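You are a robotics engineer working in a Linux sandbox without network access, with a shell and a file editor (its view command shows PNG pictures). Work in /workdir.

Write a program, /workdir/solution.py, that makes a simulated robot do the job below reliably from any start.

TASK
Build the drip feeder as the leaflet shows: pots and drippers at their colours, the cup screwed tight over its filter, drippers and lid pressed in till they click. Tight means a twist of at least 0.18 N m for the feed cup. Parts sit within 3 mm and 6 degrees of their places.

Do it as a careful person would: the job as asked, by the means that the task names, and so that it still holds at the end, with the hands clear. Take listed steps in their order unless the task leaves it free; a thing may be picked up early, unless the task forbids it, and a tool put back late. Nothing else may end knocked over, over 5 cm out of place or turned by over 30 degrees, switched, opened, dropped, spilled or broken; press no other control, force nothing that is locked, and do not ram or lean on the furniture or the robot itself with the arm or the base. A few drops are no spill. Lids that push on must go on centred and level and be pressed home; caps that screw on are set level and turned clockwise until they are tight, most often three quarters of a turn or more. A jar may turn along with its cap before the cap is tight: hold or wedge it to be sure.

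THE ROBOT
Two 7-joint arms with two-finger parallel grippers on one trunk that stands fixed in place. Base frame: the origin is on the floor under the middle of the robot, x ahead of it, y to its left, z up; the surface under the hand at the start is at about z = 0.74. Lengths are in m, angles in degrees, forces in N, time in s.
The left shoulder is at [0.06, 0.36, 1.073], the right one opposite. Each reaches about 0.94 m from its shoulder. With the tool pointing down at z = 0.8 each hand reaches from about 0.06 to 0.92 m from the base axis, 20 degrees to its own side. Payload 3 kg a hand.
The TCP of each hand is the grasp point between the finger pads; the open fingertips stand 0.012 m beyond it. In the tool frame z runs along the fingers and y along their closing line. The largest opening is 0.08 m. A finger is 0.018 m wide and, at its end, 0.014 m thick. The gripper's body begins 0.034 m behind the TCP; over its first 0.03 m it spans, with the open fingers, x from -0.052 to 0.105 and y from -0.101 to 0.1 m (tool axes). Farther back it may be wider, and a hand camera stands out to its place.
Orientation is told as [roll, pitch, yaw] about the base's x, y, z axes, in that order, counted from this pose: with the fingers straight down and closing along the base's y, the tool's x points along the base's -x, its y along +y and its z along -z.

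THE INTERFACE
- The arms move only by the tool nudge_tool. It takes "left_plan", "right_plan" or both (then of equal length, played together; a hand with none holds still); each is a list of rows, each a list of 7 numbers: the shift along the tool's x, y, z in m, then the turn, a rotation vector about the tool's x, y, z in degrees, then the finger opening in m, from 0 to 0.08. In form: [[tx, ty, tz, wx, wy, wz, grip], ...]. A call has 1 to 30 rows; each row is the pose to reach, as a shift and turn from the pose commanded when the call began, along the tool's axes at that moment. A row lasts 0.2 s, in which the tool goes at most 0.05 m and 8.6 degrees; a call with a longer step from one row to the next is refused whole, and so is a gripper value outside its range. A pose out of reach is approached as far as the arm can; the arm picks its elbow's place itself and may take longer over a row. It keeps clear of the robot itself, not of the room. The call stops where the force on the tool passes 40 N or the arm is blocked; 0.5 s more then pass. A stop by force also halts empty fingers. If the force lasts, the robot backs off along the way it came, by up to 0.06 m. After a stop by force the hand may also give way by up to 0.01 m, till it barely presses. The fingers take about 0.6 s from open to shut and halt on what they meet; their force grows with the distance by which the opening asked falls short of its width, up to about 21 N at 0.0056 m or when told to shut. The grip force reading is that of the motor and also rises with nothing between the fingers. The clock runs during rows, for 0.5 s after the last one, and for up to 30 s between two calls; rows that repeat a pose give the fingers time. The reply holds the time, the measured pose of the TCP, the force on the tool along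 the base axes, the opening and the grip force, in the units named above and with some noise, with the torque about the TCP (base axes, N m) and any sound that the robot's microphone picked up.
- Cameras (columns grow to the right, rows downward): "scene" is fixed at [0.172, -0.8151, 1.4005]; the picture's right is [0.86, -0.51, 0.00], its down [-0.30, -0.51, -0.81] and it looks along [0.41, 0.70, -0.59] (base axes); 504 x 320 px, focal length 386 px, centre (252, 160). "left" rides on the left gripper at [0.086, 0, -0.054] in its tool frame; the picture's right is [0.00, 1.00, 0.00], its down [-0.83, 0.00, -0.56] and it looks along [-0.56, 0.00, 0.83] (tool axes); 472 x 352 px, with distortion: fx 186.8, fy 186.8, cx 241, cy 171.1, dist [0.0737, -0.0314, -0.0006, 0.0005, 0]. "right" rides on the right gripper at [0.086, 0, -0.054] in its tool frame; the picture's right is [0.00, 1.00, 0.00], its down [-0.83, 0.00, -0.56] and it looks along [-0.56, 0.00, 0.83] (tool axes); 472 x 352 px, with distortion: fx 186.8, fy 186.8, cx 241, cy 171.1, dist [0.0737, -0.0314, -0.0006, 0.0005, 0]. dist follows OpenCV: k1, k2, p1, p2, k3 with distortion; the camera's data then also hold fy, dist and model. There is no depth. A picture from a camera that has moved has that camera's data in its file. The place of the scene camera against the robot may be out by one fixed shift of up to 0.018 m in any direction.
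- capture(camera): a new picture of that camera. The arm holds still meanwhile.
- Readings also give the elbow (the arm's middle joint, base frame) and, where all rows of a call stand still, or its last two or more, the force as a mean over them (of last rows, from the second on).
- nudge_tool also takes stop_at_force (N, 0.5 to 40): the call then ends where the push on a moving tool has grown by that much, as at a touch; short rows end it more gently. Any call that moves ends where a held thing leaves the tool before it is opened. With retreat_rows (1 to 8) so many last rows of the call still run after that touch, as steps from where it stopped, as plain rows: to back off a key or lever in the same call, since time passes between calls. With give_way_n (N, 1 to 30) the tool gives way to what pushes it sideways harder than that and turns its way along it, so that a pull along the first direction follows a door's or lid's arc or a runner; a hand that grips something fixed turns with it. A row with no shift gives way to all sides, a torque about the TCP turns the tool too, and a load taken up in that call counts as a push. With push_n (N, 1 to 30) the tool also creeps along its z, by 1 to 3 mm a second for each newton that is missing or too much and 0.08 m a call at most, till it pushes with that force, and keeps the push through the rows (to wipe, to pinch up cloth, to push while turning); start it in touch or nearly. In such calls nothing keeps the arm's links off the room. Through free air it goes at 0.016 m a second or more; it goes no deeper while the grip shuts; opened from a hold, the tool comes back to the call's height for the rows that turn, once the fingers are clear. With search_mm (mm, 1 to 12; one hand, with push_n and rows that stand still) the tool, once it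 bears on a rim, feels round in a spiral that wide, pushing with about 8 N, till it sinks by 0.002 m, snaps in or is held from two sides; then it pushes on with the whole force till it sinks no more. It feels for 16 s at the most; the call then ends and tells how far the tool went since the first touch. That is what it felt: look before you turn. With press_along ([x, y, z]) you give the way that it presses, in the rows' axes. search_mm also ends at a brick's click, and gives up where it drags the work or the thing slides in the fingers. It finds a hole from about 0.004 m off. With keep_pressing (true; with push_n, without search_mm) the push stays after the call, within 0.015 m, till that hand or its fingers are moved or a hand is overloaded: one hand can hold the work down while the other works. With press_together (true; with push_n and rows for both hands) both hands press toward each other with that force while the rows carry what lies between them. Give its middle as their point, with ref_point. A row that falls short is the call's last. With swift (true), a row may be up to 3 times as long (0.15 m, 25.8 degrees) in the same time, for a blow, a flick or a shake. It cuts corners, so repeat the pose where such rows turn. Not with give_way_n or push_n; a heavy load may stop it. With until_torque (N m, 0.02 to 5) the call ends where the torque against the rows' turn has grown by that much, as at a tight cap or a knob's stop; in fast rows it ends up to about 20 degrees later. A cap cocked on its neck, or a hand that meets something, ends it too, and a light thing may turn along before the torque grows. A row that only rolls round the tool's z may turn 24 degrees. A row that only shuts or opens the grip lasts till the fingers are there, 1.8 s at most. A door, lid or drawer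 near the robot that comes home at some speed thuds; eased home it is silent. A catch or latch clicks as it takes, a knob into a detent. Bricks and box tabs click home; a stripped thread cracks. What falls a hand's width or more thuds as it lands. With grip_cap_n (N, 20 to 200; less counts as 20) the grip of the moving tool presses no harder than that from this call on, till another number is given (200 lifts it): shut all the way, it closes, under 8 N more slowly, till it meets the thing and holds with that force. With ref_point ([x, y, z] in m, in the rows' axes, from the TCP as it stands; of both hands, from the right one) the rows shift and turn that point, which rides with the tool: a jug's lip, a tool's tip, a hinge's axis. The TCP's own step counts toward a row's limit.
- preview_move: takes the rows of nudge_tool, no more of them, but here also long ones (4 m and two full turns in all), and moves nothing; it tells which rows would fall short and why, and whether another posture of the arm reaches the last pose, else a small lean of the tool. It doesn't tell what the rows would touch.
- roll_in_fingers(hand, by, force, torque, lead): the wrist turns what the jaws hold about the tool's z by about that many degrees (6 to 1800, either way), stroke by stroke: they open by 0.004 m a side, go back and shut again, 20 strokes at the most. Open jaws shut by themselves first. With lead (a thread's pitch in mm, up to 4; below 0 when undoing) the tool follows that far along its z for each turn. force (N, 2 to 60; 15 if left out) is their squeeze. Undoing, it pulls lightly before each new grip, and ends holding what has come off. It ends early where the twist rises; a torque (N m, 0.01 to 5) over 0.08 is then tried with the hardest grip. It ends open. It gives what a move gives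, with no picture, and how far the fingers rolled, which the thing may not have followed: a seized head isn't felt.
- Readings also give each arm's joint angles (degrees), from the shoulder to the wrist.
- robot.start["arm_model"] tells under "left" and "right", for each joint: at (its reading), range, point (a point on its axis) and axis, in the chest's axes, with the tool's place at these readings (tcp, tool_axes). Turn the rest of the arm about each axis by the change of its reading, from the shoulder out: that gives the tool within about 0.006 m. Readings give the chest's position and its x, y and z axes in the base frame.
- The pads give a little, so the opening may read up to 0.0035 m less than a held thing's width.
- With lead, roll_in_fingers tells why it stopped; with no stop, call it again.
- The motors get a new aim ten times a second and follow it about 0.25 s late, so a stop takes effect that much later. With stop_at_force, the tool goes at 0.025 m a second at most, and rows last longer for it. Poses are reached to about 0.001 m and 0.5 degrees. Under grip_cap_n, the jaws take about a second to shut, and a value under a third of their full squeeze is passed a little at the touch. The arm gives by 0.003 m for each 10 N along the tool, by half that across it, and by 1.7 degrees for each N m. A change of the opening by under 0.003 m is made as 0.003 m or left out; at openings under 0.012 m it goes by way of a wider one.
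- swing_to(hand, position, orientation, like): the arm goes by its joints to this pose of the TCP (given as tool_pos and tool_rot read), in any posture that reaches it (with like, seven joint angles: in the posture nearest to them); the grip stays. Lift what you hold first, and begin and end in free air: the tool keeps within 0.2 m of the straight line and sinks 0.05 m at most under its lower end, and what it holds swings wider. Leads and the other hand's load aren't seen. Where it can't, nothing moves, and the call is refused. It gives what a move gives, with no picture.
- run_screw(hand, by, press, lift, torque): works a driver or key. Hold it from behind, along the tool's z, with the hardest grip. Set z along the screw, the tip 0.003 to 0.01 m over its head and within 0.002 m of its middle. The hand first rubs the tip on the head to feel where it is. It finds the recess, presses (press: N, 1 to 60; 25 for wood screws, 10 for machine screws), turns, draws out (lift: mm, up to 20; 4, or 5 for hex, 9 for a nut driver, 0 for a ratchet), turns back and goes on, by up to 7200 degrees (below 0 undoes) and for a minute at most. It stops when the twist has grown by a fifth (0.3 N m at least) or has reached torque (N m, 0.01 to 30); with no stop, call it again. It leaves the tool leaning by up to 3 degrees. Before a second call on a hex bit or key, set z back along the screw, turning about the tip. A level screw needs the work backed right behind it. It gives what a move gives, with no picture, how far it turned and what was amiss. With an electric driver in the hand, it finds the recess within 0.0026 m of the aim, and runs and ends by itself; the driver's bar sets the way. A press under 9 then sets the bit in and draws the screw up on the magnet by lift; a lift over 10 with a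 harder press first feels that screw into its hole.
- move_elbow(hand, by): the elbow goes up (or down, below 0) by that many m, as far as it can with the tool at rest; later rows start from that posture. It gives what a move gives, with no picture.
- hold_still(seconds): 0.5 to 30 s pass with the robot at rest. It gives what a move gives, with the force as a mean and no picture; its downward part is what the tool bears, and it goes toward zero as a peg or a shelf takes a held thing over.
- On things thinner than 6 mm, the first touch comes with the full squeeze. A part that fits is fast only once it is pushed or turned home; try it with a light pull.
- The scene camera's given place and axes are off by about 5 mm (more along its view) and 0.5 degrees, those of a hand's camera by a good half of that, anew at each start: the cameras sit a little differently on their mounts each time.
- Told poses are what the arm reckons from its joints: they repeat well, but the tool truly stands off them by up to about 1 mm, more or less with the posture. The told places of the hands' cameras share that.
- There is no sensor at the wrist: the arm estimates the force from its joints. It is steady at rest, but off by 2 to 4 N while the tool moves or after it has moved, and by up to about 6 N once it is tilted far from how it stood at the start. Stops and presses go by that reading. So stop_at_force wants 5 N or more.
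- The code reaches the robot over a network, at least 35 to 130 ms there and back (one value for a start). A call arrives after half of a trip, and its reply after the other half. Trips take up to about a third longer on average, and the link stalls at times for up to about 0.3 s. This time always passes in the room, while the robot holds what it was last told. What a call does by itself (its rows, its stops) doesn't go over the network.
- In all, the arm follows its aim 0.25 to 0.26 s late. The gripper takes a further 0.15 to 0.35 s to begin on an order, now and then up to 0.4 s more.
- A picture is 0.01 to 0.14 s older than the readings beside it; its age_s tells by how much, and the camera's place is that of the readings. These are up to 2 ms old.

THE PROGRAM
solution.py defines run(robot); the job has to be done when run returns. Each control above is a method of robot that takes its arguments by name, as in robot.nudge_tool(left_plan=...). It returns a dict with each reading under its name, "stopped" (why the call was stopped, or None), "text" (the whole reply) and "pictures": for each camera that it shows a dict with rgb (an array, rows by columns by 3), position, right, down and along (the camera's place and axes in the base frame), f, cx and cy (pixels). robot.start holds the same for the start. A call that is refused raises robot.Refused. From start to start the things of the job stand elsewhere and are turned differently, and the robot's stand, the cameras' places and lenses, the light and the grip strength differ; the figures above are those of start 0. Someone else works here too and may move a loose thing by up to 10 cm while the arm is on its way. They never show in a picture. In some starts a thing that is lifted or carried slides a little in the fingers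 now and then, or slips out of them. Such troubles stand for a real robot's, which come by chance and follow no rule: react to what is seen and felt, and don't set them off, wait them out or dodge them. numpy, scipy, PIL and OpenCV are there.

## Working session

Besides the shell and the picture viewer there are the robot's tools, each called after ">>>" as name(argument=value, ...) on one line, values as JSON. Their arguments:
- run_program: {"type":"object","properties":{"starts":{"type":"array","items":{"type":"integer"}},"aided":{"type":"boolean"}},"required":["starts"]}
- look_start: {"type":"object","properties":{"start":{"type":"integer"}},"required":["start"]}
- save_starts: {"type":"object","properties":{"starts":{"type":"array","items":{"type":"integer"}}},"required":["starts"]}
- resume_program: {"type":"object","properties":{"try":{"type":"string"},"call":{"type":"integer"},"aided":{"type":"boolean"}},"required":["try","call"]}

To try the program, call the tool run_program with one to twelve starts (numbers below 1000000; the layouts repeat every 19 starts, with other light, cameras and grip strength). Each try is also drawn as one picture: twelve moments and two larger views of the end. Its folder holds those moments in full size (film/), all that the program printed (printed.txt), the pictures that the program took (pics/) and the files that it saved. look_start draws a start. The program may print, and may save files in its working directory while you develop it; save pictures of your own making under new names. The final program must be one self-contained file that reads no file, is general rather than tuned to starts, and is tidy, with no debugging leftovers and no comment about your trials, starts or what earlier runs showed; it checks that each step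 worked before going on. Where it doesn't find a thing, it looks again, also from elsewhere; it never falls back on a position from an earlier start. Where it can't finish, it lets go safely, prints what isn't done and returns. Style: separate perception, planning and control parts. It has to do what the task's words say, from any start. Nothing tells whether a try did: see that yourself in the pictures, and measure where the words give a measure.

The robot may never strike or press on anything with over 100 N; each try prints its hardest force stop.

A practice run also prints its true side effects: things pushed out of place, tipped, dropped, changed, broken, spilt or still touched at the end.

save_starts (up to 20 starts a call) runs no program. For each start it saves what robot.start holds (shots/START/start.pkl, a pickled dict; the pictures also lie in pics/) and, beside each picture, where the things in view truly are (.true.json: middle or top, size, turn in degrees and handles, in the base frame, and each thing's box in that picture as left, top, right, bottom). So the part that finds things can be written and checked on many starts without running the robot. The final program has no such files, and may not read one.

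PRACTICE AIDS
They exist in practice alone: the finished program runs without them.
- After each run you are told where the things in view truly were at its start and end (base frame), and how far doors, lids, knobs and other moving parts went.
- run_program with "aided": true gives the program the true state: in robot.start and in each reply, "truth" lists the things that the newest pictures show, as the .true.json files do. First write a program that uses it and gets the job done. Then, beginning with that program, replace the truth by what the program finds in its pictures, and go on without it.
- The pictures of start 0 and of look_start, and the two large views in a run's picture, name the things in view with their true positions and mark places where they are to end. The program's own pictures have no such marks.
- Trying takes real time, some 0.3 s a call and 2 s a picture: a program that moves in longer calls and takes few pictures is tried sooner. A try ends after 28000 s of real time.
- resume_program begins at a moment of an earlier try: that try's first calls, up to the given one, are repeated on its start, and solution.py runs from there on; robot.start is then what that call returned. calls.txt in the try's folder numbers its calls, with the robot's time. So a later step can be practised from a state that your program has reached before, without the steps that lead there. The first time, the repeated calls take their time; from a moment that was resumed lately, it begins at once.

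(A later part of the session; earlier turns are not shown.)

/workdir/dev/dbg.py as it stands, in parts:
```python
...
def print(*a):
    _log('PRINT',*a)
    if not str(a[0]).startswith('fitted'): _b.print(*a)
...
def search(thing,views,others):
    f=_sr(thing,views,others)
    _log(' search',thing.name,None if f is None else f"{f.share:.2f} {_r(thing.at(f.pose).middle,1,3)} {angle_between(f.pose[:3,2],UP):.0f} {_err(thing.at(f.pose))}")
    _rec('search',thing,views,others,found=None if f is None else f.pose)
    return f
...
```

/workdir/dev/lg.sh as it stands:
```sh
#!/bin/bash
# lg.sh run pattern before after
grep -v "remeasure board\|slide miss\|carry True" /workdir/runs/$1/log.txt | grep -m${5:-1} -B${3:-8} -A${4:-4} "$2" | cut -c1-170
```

```bash
cd /workdir; cat dev/parts/p3_view.py; grep -h "held .* pot\|seated .* pot\|remeasure stand\|dip" runs/025_start63/log.txt | head -24 | cut -c1-150
```

```text
# ======================================================================================
# Perception
# ======================================================================================

BOARD_RGB = np.float32([135, 103, 63])      # pictures are balanced so that the board shows this colour


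def ramp(values, zero, one):
    return np.clip((values - zero) / (one - zero), 0.0, 1.0)


# How much a pixel looks like each paint, from its hue (-40 to 320), saturation (to 1) and value (to 255).
PAINTS = {
    "red": lambda h, s, v: ramp(h, 16.5, 12) * ramp(h, -30, -15) * ramp(s, 0.4, 0.55),
    "green": lambda h, s, v: ramp(h - 0.45 * np.minimum(v, 90), 44, 60) * ramp(h, 185, 165) * ramp(s, 0.2, 0.35),
    "yellow": lambda h, s, v: ramp(h + 50 * s, 67, 75) * ramp(h, 28.5, 31.5) * ramp(h, 54, 49) * ramp(s, 0.45, 0.6),
    "orange": lambda h, s, v: ramp(h, 9, 13) * ramp(h, 30, 26) * np.maximum(
        ramp(s, 0.73, 0.81) * ramp(v, 55, 95), ramp(s * v, 85, 110) * ramp(h, 27, 24)),
    "blue": lambda h, s, v: ramp(h, 150, 185) * ramp(h, 290, 250) * ramp(s, 0.05, 0.3),
    "grey": lambda h, s, v: ramp(s, 0.5, 0.22) * ramp(v, 25, 50),
    "print": lambda h, s, v: ramp(s, 0.45, 0.3) * ramp(v, 70, 110),
    "black": lambda h, s, v: ramp(v + 45 * s, 100, 60),
    "mahogany": lambda h, s, v: ramp(h, 27.5, 23.5) * ramp(h, 11, 15),
    "tan": lambda h, s, v: ramp(h, 29, 32) * ramp(h, 42, 37) * ramp(s, 0.38, 0.45) * ramp(s, 0.68, 0.6),
    "brown": lambda h, s, v: ramp(h, 32.5, 29.5) * ramp(h, 16, 21),
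    "hollow": lambda h, s, v: 2 * np.log(255 / np.maximum(v, 10)),
    "bright": lambda h, s, v: 2 * np.log(np.maximum(v, 10)),
}
SHADES = ("hollow", "bright")     # these tell only by contrast with what borders on them


def camera_pose(picture):
    pose = shift(*picture["position"])
    axes = np.array([picture["right"], picture["down"], picture["along"]]).T
    pose[:3, :3] = Rotation.from_matrix(axes).as_matrix()
    return pose


class Camera:
    """A hand camera: its told mount, and the error of that mount once it has been measured."""

    def __init__(self, picture, tool):
        self.mount, self.error = inverse(tool) @ camera_pose(picture), np.eye(4)
        self.focal = np.array([picture["f"], picture.get("fy", picture["f"])])
        self.centre = np.array([picture["cx"], picture["cy"]])
        self.size = np.array(picture["rgb"].shape[1::-1])
        lens = np.array([[self.focal[0], 0, self.centre[0]], [0, self.focal[1], self.centre[1]], [0, 0, 1]])
        self.warp = cv2.initUndistortRectifyMap(lens, np.array(picture.get("dist", np.zeros(5))), None, lens,
                                                tuple(self.size), cv2.CV_32FC2)[0]
        self.usable = ((self.warp > 6) & (self.warp < self.size - (7, 32))).all(axis=2)     # the palm fills the last rows
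        self.balance = np.ones(3, np.float32)


class View:
    """One picture of a hand camera, freed of distortion."""

    def __init__(self, camera, picture, opening):
        self.camera, self.told = camera, camera_pose(picture)
        self.tool = self.told @ inverse(camera.mount)
        self.fingers = Thing("fingers", finger_shape(opening), pose=self.tool)
        self.rgb = cv2.remap(picture["rgb"].astype(np.float32), camera.warp, None, cv2.INTER_CUBIC,
                             borderMode=cv2.BORDER_REPLICATE)
        self.maps = {}

    def paint(self, name):
        key = name, self.camera.balance.tobytes()
        if key not in self.maps:
            smooth = np.maximum(cv2.GaussianBlur(self.rgb, (0, 0), 0.7) * self.camera.balance, 1.0)
            hue, saturation, value = cv2.split(cv2.cvtColor(smooth, cv2.COLOR_RGB2HSV))
            self.maps[key] = PAINTS[name]((hue + 40) % 360 - 40, saturation, value).astype(np.float32)
        return self.maps[key]

    @property
    def pose(self):
        return self.told @ self.camera.error

    @property
    def eye(self):
        return self.pose[:3, 3]

    def project(self, points):
        local = carry(inverse(self.pose), points)
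        return local[..., :2] / np.maximum(local[..., 2:], 1e-3) * self.camera.focal + self.camera.centre

    def rays(self, pixels):
        flat = (pixels - self.camera.centre) / self.camera.focal
        return unit(np.c_[flat, np.ones(len(flat))]) @ self.pose[:3, :3].T

    def frames(self, pixels):
        index = np.clip(pixels, 0, self.camera.size - 1).astype(int)
        return self.camera.usable[index[..., 1], index[..., 0]]

    def unhindered(self):
        """A mask of the pixels that the hand does not hide."""
        width, height = self.camera.size
        pixels = np.dstack(np.meshgrid(np.arange(width), np.arange(height))).reshape(-1, 2)
        free = self.fingers.shape.cast(self.tool, self.eye, self.rays(pixels))[1].reshape(height, width) < 0
        return cv2.erode((free & self.camera.usable).astype(np.float32), np.ones((13, 13)))


def sample(image, pixels):
    """Values of an image at a two-dimensional array of pixel places; zero outside."""
    return cv2.remap(image, np.clip(pixels, -9, 9999).astype(np.float32), None, cv2.INTER_LINEAR)


[70 103s]   held red pot shares [0.85,0.85] d [-2.0,0.0,-1.3] [0.4,-0.6,-0.0] ERR[1.7,0.8,1.3] tilt 1.0/0
[70 103s]   remeasure stand True 0.81 0.63 [0.5,0.1,0.2] [-0.1,0.0,0.0] [699.9,49.7,773.4]
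[73 108s]   held red pot shares [0.79,0.82] d [0.1,-0.0,-0.1] [0.3,0.3,-0.0] ERR[2.2,1.2,1.5] tilt 0.5/0
[73 108s]   remeasure stand True 0.83 0.52 [0.3,0.7,0.7] [-0.2,0.1,-0.0] [700.2,50.4,774.1]
[75 112s]     dip [683.7,137.6,824.0] 3.6
[77 115s]     dip [682.1,137.6,824.0] 0.0
[83 123s]   seated red pot True 0.56 0.07 [-1.5,1.0,0.0] 0.1 ERR[1.5,0.6,0.6] tilt 0.4/0
[127 192s]   held green pot shares [0.68,0.69] d [0.5,-0.9,-0.5] [0.5,-0.3,-0.0] ERR[3.6,-1.2,2.2] tilt 1.1/1
[127 192s]   remeasure stand True 0.86 0.67 [0.8,-1.2,-0.8] [0.1,0.0,0.2] [701.0,49.2,773.4]
[130 196s]   held green pot shares [0.69,0.69] d [0.1,-0.1,-0.0] [-0.0,-0.0,-0.0] ERR[3.5,-1.2,1.2] tilt 0.6/1
[130 196s]   remeasure stand True 0.78 0.31 [0.3,0.0,0.2] [0.1,0.1,-0.1] [701.3,49.2,773.6]
[132 200s]     dip [684.9,48.9,824.4] 4.4
[134 204s]     dip [683.3,48.9,824.4] 3.1
[136 208s]     dip [686.5,48.9,824.4] 4.5
[138 212s]     dip [684.1,50.3,824.4] 3.3
[140 215s]     dip [685.7,47.5,824.4] 4.3
[142 219s]     dip [684.1,47.5,824.4] 4.5
[144 222s]     dip [685.7,50.3,824.4] 4.5
[146 226s]     dip [681.9,48.9,824.4] 0.1
[152 234s]   seated green pot True 0.85 0.1 [0.4,-1.1,0.1] 0.1 ERR[2.6,0.3,0.6] tilt 0.3/0
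```

```bash
cd /workdir; dev/lg.sh 025_start61 "no room" 7 3 3; dev/lg.sh 025_start66 "no room" 12 12;  dev/lg.sh 025_start61 "grasp failed" 8 14
```

```text
[164 245s]   seated green pot True 0.79 0.09 [-0.3,1.2,-0.0] 0.2 ERR[0.9,1.2,0.0] tilt 0.3/0
[164 245s] PRINT fitted the green pot
[164 245s] PLAN yellow pot left c4.7 tilt20 lean20 w54/68 final=True 3.2s
[172 258s]   settle yellow pot 0.94 0.1 [1.2,-0.2,0.8] ERR[0.9,0.5,1.2] tilt 8.1/0
[175 262s]   settle yellow pot 0.86 0.0 [-1.2,0.2,-0.6] ERR[-0.3,0.7,0.6] tilt 0.0/0
[187 288s]   held yellow pot shares [0.83,0.81] d [0.7,-0.2,0.2] [0.3,-0.1,0.1] ERR[0.4,-4.0,0.2] tilt 0.1/0
[187 288s]   remeasure stand True 0.95 0.64 [-0.9,-5.4,-0.5] [0.2,0.0,0.1] [747.8,-103.2,772.5]
[187 288s] PRINT yellow pot: there is no room for the hand
[187 288s] PRINT yellow pot: there is no room for the hand
[192 302s]   held yellow pot shares [0.91,0.91] d [-0.1,0.1,-0.0] [-0.2,0.1,-0.1] ERR[-0.8,0.3,0.1] tilt 0.2/0
[200 315s]   settle yellow pot 0.92 0.0 [-0.3,-0.5,-0.3] ERR[-0.6,-0.1,0.2] tilt 0.0/0
[200 315s] PLAN yellow pot right c1.1 tilt0 lean0 w54/68 final=True 3.2s
--
[521 851s]     nudge 7.0 [0.749, -0.1876, 0.9171] [-0.3, 1.6, -0.9] 0.0209 stopped in row 5 (right hand): TOUCH
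[529 866s]   remeasure rail True 0.94 0.78 [-0.7,-0.3,-0.0] [0.1,0.0,-0.2] ERR[-0.7,-0.3,-0.0] tilt 0.7/1
[534 878s]     nudge 26.0 [0.7485, -0.1835, 0.9062] [-5.5, -0.8, 17.6] 0.0 heard: snap
[539 884s]   seated yellow dripper True 0.87 0.09 [-0.8,0.0,0.1] 0.1 ERR[-0.7,-0.2,-0.9] tilt 0.7/1
[539 884s] PRINT fitted the yellow dripper
[539 884s] PLAN filter left c4.1 tilt45 lean30 w34/48 final=True 1.9s
[548 900s]   settle filter 0.86 0.1 [-1.5,-4.1,-1.7] ERR[-2.0,-3.3,-1.4] tilt 85.0/75
[548 900s] PRINT filter: there is no room for the hand
[548 900s] PLAN filter left c5.2 tilt45 lean40 w34/48 final=True 1.9s
[552 905s]   settle filter 0.92 0.1 [0.0,0.3,-0.5] ERR[-2.0,-3.0,-1.9] tilt 82.2/75
[555 908s]   settle filter 0.84 0.1 [-0.2,0.0,1.5] ERR[-2.2,-3.0,-0.5] tilt 81.4/75
[195 319s]     dip [581.5,-184.0,824.2] 3.4
[197 322s]     dip [581.1,-182.5,824.2] 3.8
[199 326s]     dip [580.0,-181.4,824.2] 4.1
[201 330s]     dip [578.5,-181.0,824.2] 4.1
[203 333s]     dip [577.0,-181.4,824.2] 4.1
[205 337s]     dip [575.9,-182.5,824.2] 4.6
[207 340s]     dip [581.1,-185.5,824.2] 3.2
[208 342s]     nudge 7.0 [0.5827, -0.1864, 0.8235] [-0.3, -0.1, 2.6] 0.0525 stopped in row 4 (left hand): TOUCH
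[209 344s]     nudge 12.0 [0.5829, -0.1868, 0.8232] [0.2, 0.5, 2.6] 0.0525 stopped in row 10 (left hand): TOUCH
[209 344s] PRINT yellow pot: it stuck 16 mm over its seat
[218 359s]   held yellow pot shares [0.31,0.88] d [-3.9,-0.5,-0.0] [2.2,-19.2,0.3] ERR[-3.5,-2.0,0.2] tilt 19.9/20
[218 359s]   remeasure stand True 0.94 0.58 [0.4,-2.0,0.3] [0.1,-0.0,-0.1] [594.7,-101.1,773.0]
[218 359s] PRINT yellow pot: there is no room for the hand
[224 372s]   held yellow pot shares [0.86,0.84] d [0.1,0.0,0.0] [-0.1,0.1,-0.0] ERR[-4.2,1.5,-0.0] tilt 0.6/1
[232 384s]   settle yellow pot 0.56 0.0 [-3.2,1.9,-0.4] ERR[-3.6,1.4,0.2] tilt 0.0/0
[243 398s]  search yellow pot 0.91 [0.44,-0.2,0.779] 0 ERR[1.5,-0.4,0.5] tilt 0.0/0
[243 398s] PLAN yellow pot right c1.9 tilt10 lean10 w54/68 final=True 2.9s
[248 405s]   settle yellow pot 0.98 0.0 [-0.2,-0.1,-0.3] ERR[1.3,-0.5,0.2] tilt 0.0/0
[251 409s]   settle yellow pot 0.96 0.0 [-0.3,0.0,0.2] ERR[1.0,-0.5,0.3] tilt 0.0/0
[262 425s]   held yellow pot shares [0.86,0.87] d [0.3,0.1,-0.8] [-0.0,-0.3,0.0] ERR[1.1,-0.6,0.8] tilt 0.4/0
[262 425s]   remeasure stand True 0.81 0.59 [4.4,1.2,0.2] [-0.1,-0.3,-0.2] [599.2,-100.0,773.1]
[265 430s]   held yellow pot shares [0.87,0.88] d [0.2,-0.0,-0.3] [0.2,0.2,0.0] ERR[0.3,-0.6,1.4] tilt 0.3/0
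[265 430s]   remeasure stand True 0.89 0.48 [-0.1,-0.2,-0.1] [0.2,-0.3,0.0] [599.0,-100.1,773.0]
[267 434s]     dip [583.4,-183.5,823.4] -0.2
[268 436s]     nudge 7.0 [0.583, -0.1835, 0.8089] [0.1, -1.7, 0.0] 0.0528 stopped in row 5 (right hand): TOUCH
[51 55s]  search lid 0.90 [0.872,0.178,0.763] 0 ERR[-0.4,0.2,0.3] tilt 0.0/0
[51 55s]  search red dripper 0.78 [0.813,0.12,0.757] 77 ERR[-0.6,-0.2,0.2] tilt 77.0/77
[51 55s]  search green dripper 0.80 [0.71,-0.429,0.758] 77 ERR[0.2,0.0,0.7] tilt 77.0/77
[51 55s]  search yellow dripper 0.81 [0.807,-0.336,0.758] 77 ERR[-0.6,-0.1,0.8] tilt 77.0/77
[51 55s]  search filter 0.84 [0.821,0.287,0.755] 75 ERR[-0.5,0.7,0.3] tilt 75.0/75
[51 55s] PLAN red pot right c1.5 tilt10 lean10 w54/68 final=True 8.6s
[60 80s]   settle red pot 0.95 0.0 [-1.2,1.8,-0.3] ERR[1.0,-0.3,0.4] tilt 0.0/0
[63 84s]   settle red pot 0.47 0.0 [0.0,0.0,-0.0] ERR[46.0,37.7,0.4] tilt 0.0/0
[67 92s] PRINT red pot: the grasp failed, -0 mm short and 0 mm wide
[69 95s] PLAN red pot right c1.5 tilt10 lean10 w54/68 final=True 2.9s
[73 101s]   settle red pot 0.0 0.0 [0.0,0.0,-0.4] ERR[46.0,37.7,0.0] tilt 0.0/0
[73 101s] PRINT red pot: it is no longer where it was
[82 108s]  search red pot 0.92 [0.483,-0.268,0.778] 0 ERR[1.0,-0.2,0.3] tilt 0.0/0
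[82 108s] PLAN red pot left c1.7 tilt0 lean0 w54/68 final=True 3.0s
[90 123s]   settle red pot 0.94 0.0 [-1.2,-3.6,-0.0] ERR[-0.2,-3.8,0.3] tilt 0.0/0
[93 127s]   settle red pot 0.86 0.0 [0.0,0.0,0.0] ERR[-0.2,-3.7,0.3] tilt 0.0/0
[103 146s]   held red pot shares [0.85,0.85] d [-2.5,-0.4,-0.1] [0.4,-0.5,0.0] ERR[2.4,-0.3,0.2] tilt 0.3/0
[103 146s]   remeasure stand True 0.87 0.69 [0.8,-0.7,0.4] [-0.0,0.0,-0.1] [750.2,-100.6,772.0]
[106 150s]   held red pot shares [0.68,0.69] d [0.0,0.0,0.0] [0.0,0.1,-0.0] ERR[1.6,-0.5,0.3] tilt 0.2/0
[106 150s]   remeasure stand True 0.91 0.58 [-0.1,0.3,0.4] [-0.2,0.2,0.0] [750.0,-100.3,772.3]
[108 154s]     dip [733.3,-12.5,823.2] 4.6
[110 157s]     dip [731.7,-12.5,823.2] 3.0
[112 161s]     dip [734.9,-12.5,823.2] 5.1
```

```bash
cd /workdir; cat > dev/dips2.py <<'E'
import re,glob,sys,collections,numpy as np
out=collections.defaultdict(list)
for f in sorted(sum((glob.glob(f'/workdir/runs/{p}/log.txt') for p in sys.argv[1:]),[])):
    L=open(f).read().split('\n'); name=None; seq=None; miss=None
    for l in L:
        m=re.search(r'held (.*) shares',l)
        if m: name=m.group(1).split()[-1]
        m=re.search(r'slide miss (\S+)',l)
        if m: miss=np.array(eval(m.group(1)))
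        m=re.search(r'dip (\S+) (\S+)',l)
        if m:
            if seq is None: seq=[]; out[name].append((f.split('/')[-2].replace('_start','/'),seq))
            seq.append([*(np.array(eval(m.group(1)))+miss)[:2],float(m.group(2))]); continue
        if re.search('seated|PRINT|remeasure|roll_|settle',l): seq=None
for k,v in out.items():
    print('==',k,len(v))
    for n,s in v:
        s=np.array(s)
        if len(s)>1: print('  ',n,' '.join(f"({a-s[-1,0]:.1f},{b-s[-1,1]:.1f}):{c}" for a,b,c in s))
E
python3 dev/dips2.py '025*'; python3 - <<'E'
import re,glob,numpy as np
good=[];bad=[]
for f in glob.glob('/workdir/runs/0[12][0-9]*/log.txt'):
    if int(f.split('/')[-2][:3])<17: continue
    for l in open(f):
        m=re.search(r'settle (.*) (\S+) (\S+) \[.*\] ERR(\[\S+\])',l)
        if m:
            e=np.linalg.norm(eval(m.group(4)))
            (good if e<7 else bad).append((float(m.group(2)),m.group(1),round(e),f.split('/')[-2]))
print(len(good),sorted(good)[:22]); print(len(bad),sorted(bad)[-12:])
E
```

```text
== pot 18
   025/57 (-0.8,-1.8):2.1 (-2.5,-1.9):2.2 (0.1,-2.4):2.3 (-2.0,-0.9):2.2 (-0.7,-3.6):2.3 (-1.7,-2.9):2.2 (0.0,0.0):1.1
   025/59 (1.1,-2.4):4.7 (-1.0,-2.1):4.7 (1.9,-0.9):4.2 (0.0,0.0):0.2
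   025/59 (0.6,-1.1):3.2 (-1.5,-2.0):4.2 (1.8,-1.7):3.5 (0.0,0.0):-0.1
   025/61 (2.5,-0.1):4.6 (1.2,0.1):3.0 (5.1,-0.2):5.1 (1.6,1.0):3.1 (4.2,-1.7):4.8 (2.6,-1.7):4.8 (4.3,0.9):4.9 (0.0,0.0):-0.4
   025/61 (1.7,-0.1):3.6 (0.0,0.0):-0.6
   025/63 (1.0,-0.3):3.6 (0.0,0.0):0.0
   025/63 (3.3,-0.4):4.4 (1.2,-0.1):3.1 (5.1,-0.3):4.5 (1.4,0.4):3.3 (4.1,-1.8):4.3 (2.5,-1.4):4.5 (4.3,0.7):4.5 (0.0,0.0):0.1
   025/66 (-0.1,-0.2):2.4 (-3.0,-0.5):3.7 (0.0,0.0):0.1
   025/66 (-2.9,0.8):4.5 (-4.6,1.3):4.7 (-1.9,0.9):4.3 (-3.9,3.0):4.4 (-2.1,-0.5):4.1 (-3.5,-0.3):4.3 (-2.4,2.3):4.0 (-5.8,0.9):4.7 (-5.2,-0.2):4.7 (-3.8,-0.8):4.2 (-2.5,-1.4):4.0 (-1.2,-1.0):3.6 (-0.3,-0.2):3.1 (-0.1,0.9):3.4 (-0.2,2.0):3.8 (-1.2,3.2):4.1 (-2.8,3.9):4.1 (-3.5,3.6):4.1 (-4.5,2.7):4.6 (0.0,0.0):3.2
== rail 5
   025/59 (1.0,-1.3):3.0 (-0.2,-1.5):2.7 (2.1,-1.8):3.7 (0.0,0.0):1.1
   025/61 (1.5,0.1):1.6 (0.0,0.0):1.1
== dripper 16
== filter 5
   025/57 (-0.5,-1.4):3.5 (-2.8,-1.8):4.7 (0.7,-0.9):3.0 (-1.2,0.2):3.0 (-0.1,-3.4):4.7 (-1.6,-3.5):5.1 (0.0,0.0):2.2
   025/59 (0.8,-0.9):2.3 (-0.8,-0.8):2.6 (2.1,-0.7):2.6 (-0.2,0.4):1.6 (1.7,-3.0):4.2 (0.0,0.0):1.8
   025/61 (-1.7,-0.4):2.9 (-2.5,-0.4):3.4 (0.0,0.0):-0.3
   025/66 (-1.0,-0.2):1.4 (-2.3,-0.3):2.3 (0.0,0.0):0.1
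== cup 5
   025/59 (1.5,0.3):4.6 (0.0,0.0):-0.1
   025/60 (-0.7,-0.2):3.8 (-2.4,-0.3):3.9 (0.0,0.0):-0.2
== lid 5
   025/57 (-2.7,-2.1):3.8 (-5.0,-2.6):4.0 (-1.3,-2.3):3.7 (-3.9,-1.3):3.6 (-2.2,-3.5):4.0 (-3.8,-4.2):4.0 (-1.8,-1.2):2.9 (-6.4,-2.2):3.9 (-5.8,-4.2):4.1 (-4.8,-5.0):4.2 (-2.6,-5.5):3.9 (-0.7,-5.2):4.0 (0.5,-3.8):3.8 (0.6,-2.2):3.9 (0.0,0.0):1.1
   025/59 (0.4,0.0):2.3 (-1.2,0.4):4.2 (0.7,-0.3):4.1 (-0.8,0.6):4.2 (1.0,-0.7):4.2 (0.1,-0.4):4.2 (0.6,0.5):3.9 (-2.0,0.2):4.6 (0.0,0.0):4.3
   025/66 (-0.5,1.4):4.0 (-2.6,1.1):4.2 (1.0,1.0):2.5 (-1.7,2.7):4.2 (0.8,0.9):2.1 (-1.2,0.3):4.1 (0.2,2.9):3.7 (-3.2,1.7):4.3 (-3.1,-0.6):4.4 (0.0,0.0):3.7
1029 [(0.35, 'yellow dripper', 2, '021_start53'), (0.35, 'yellow dripper', 3, '021_start53'), (0.37, 'yellow dripper', 2, '021_start53'), (0.38, 'yellow dripper', 2, '021_start53'), (0.45, 'yellow dripper', 2, '021_start53'), (0.46, 'cup', 1, '019_start44'), (0.46, 'green dripper', 2, '021_start51'), (0.48, 'green pot', 2, '020_start41'), (0.49, 'cup', 2, '019_start40'), (0.49, 'cup', 2, '019_start52'), (0.49, 'green pot', 2, '022_start41'), (0.51, 'cup', 2, '019_start51'), (0.51, 'cup', 2, '025_start60'), (0.52, 'cup', 2, '019_start43'), (0.52, 'yellow dripper', 1, '021_start53'), (0.52, 'yellow dripper', 2, '022_start53'), (0.53, 'cup', 1, '019_start40'), (0.54, 'cup', 1, '019_start44'), (0.54, 'green pot', 2, '022_start53'), (0.55, 'cup', 2, '019_start51'), (0.55, 'yellow dripper', 1, '021_start53'), (0.55, 'yellow dripper', 2, '019_start38')]
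26 [(0.51, 'green pot', 8, '025_start57'), (0.53, 'lid', 73, '022_start48'), (0.54, 'green dripper', 10, '019_start44'), (0.63, 'yellow dripper', 8, '025_start59'), (0.73, 'red pot', 9, '020_start53'), (0.74, 'green dripper', 9, '019_start38'), (0.74, 'green dripper', 9, '025_start57'), (0.78, 'green pot', 9, '025_start57'), (0.82, 'green dripper', 10, '025_start57'), (0.83, 'green dripper', 10, '019_start38'), (0.98, 'yellow dripper', 8, '025_start59'), (0.99, 'yellow dripper', 9, '025_start59')]
```

```bash
cd /workdir; grep -h "PLAN green\|settle green\|search green" runs/025_start57/log.txt | cut -c1-140;  grep -h "PLAN yellow dr\|settle yellow dr\|search yellow dr\|PRINT yellow dr" runs/025_start59/log.txt | cut -c1-140; grep -h "calibrate" runs/025*/log.txt
```

```text
[50 52s]  search green pot 0.78 [0.579,0.11,0.787] 0 ERR[-1.0,-0.7,0.5] tilt 0.0/0
[50 52s]  search green dripper 0.75 [0.495,-0.455,0.749] 77 ERR[0.9,0.2,0.9] tilt 77.0/77
[83 111s] PLAN green pot right c1.2 tilt0 lean0 w54/68 final=True 3.1s
[89 124s]   settle green pot 0.81 0.0 [2.0,2.3,0.2] ERR[1.0,1.6,0.6] tilt 0.0/0
[92 128s]   settle green pot 0.36 0.0 [-0.0,-0.0,0.0] ERR[-5.0,61.5,0.6] tilt 0.0/0
[102 141s]  search green pot 0.91 [0.587,0.05,0.787] 0 ERR[1.0,-0.8,0.4] tilt 0.0/0
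[102 141s] PLAN green pot right c1.3 tilt0 lean0 w54/68 final=True 3.0s
[107 149s]   settle green pot 0.78 0.0 [-3.5,2.7,-8.8] ERR[-2.4,1.9,-8.4] tilt 0.0/0
[110 153s]   settle green pot 0.51 0.0 [0.8,0.1,1.2] ERR[-1.6,2.0,-7.2] tilt 0.0/0
[264 406s] PLAN green dripper right c6.4 tilt37 lean40 w21/35 final=True 3.9s
[274 423s]   settle green dripper 0.82 0.0 [2.0,-0.6,8.2] ERR[3.0,-0.3,9.2] tilt 77.0/77
[277 426s]   settle green dripper 0.74 0.0 [0.2,-0.1,-0.7] ERR[3.2,-0.4,8.4] tilt 77.0/77
[50 51s]  search yellow dripper 0.70 [0.707,-0.207,0.758] 77 ERR[0.6,-0.8,0.9] tilt 77.0/77
[399 621s] PLAN yellow dripper NONE 0.3s
[404 630s]   settle yellow dripper 0.86 0.0 [-0.7,1.5,-0.8] ERR[-0.1,0.7,0.1] tilt 77.0/77
[419 656s]  search yellow dripper 0.89 [0.695,-0.232,0.757] 77 ERR[1.5,-0.7,0.4] tilt 77.0/77
[419 656s] PLAN yellow dripper right c11.1 tilt13 lean90 w13/27 final=False 7.2s
[425 670s]   settle yellow dripper 0.9 0.0 [-1.0,0.1,0.2] ERR[0.5,-0.5,0.6] tilt 77.0/77
[428 673s]   settle yellow dripper 0.86 0.0 [-0.3,0.3,0.4] ERR[0.2,-0.2,1.1] tilt 77.0/77
[435 686s] PRINT yellow dripper: it slipped out of the fingers
[444 694s]  search yellow dripper 0.93 [0.503,-0.206,0.764] 180 ERR[1.6,0.2,-0.3] tilt 180.0/180
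[444 694s] PLAN yellow dripper right c9.3 tilt50 lean130 w10/24 final=False 16.1s
[449 714s]   settle yellow dripper 0.99 0.0 [-0.8,-0.7,8.9] ERR[0.8,-0.5,8.6] tilt 180.0/180
[452 717s]   settle yellow dripper 0.98 0.0 [-0.1,0.0,-0.6] ERR[0.6,-0.5,8.0] tilt 180.0/180
[471 749s]   settle yellow dripper 0.63 0.1 [2.3,-0.0,-3.4] ERR[0.7,-0.7,7.7] tilt 103.7/77
[471 749s] PLAN yellow dripper right c5.7 tilt14 lean90 w21/35 final=False 6.5s
[477 760s]   settle yellow dripper 0.83 0.0 [0.3,0.6,-7.1] ERR[1.0,-0.2,0.6] tilt 77.0/77
[480 764s]   settle yellow dripper 0.75 0.0 [-0.0,0.0,-1.0] ERR[0.9,-0.1,-0.4] tilt 77.0/77
[497 788s]   settle yellow dripper 0.91 0.0 [1.5,0.1,-0.1] ERR[1.0,-0.8,0.3] tilt 77.0/77
[497 788s] PLAN yellow dripper right c4.3 tilt37 lean40 w21/35 final=True 3.8s
[504 798s]   settle yellow dripper 0.84 0.0 [-0.0,0.5,0.6] ERR[1.0,-0.3,0.9] tilt 77.0/77
[507 802s]   settle yellow dripper 0.82 0.0 [0.1,-0.1,1.0] ERR[1.1,-0.4,1.9] tilt 77.0/77
[27 27s] calibrate [1.3,-4.6,-0.5] [-0.41,0.09,0.22] 0.86 [599.2,-150.0,773.3] [1.04,0.99,0.96]
[50 52s] calibrate [2.3,2.1,2.9] [0.47,0.21,-0.07] 0.94 [597.9,-151.1,773.3] [1.0,0.99,0.97]
[26 24s] calibrate [-1.5,2.8,0.6] [-0.11,0.09,0.15] 0.94 [699.3,-0.4,773.1] [0.9,0.95,0.93]
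[50 51s] calibrate [0.4,3.6,-3.2] [-0.05,-0.29,-0.14] 0.96 [697.9,-0.5,773.0] [0.94,0.98,0.96]
[27 27s] calibrate [-0.5,3.2,-4.4] [0.19,-0.15,0.22] 0.92 [747.5,-99.3,772.8] [1.04,1.1,1.06]
[51 54s] calibrate [4.6,-1.5,2.9] [-0.46,0.41,0.21] 0.92 [749.8,-99.6,772.3] [0.92,0.97,0.91]
[27 28s] calibrate [-2.2,1.1,-0.5] [-0.2,0.02,-0.18] 0.85 [748.4,-99.4,773.1] [0.98,1.0,1.02]
[51 55s] calibrate [3.3,-0.8,5.6] [-0.6,-0.13,-0.2] 0.88 [749.3,-99.9,771.6] [0.92,0.96,0.99]
[26 26s] calibrate [0.3,3.9,1.3] [-0.06,0.25,-0.07] 0.9 [697.8,50.7,773.2] [0.82,0.83,0.78]
[50 55s] calibrate [2.7,-2.4,-3.4] [-0.48,0.22,-0.26] 0.96 [699.5,49.6,773.2] [0.76,0.77,0.72]
[27 29s] calibrate [-0.3,-2.0,0.6] [-0.46,-0.13,-0.0] 0.84 [599.0,-100.0,772.9] [1.16,1.22,1.29]
[50 56s] calibrate [1.3,2.9,1.5] [0.1,-0.06,0.13] 0.95 [595.7,-101.0,772.4] [1.05,1.11,1.18]
```

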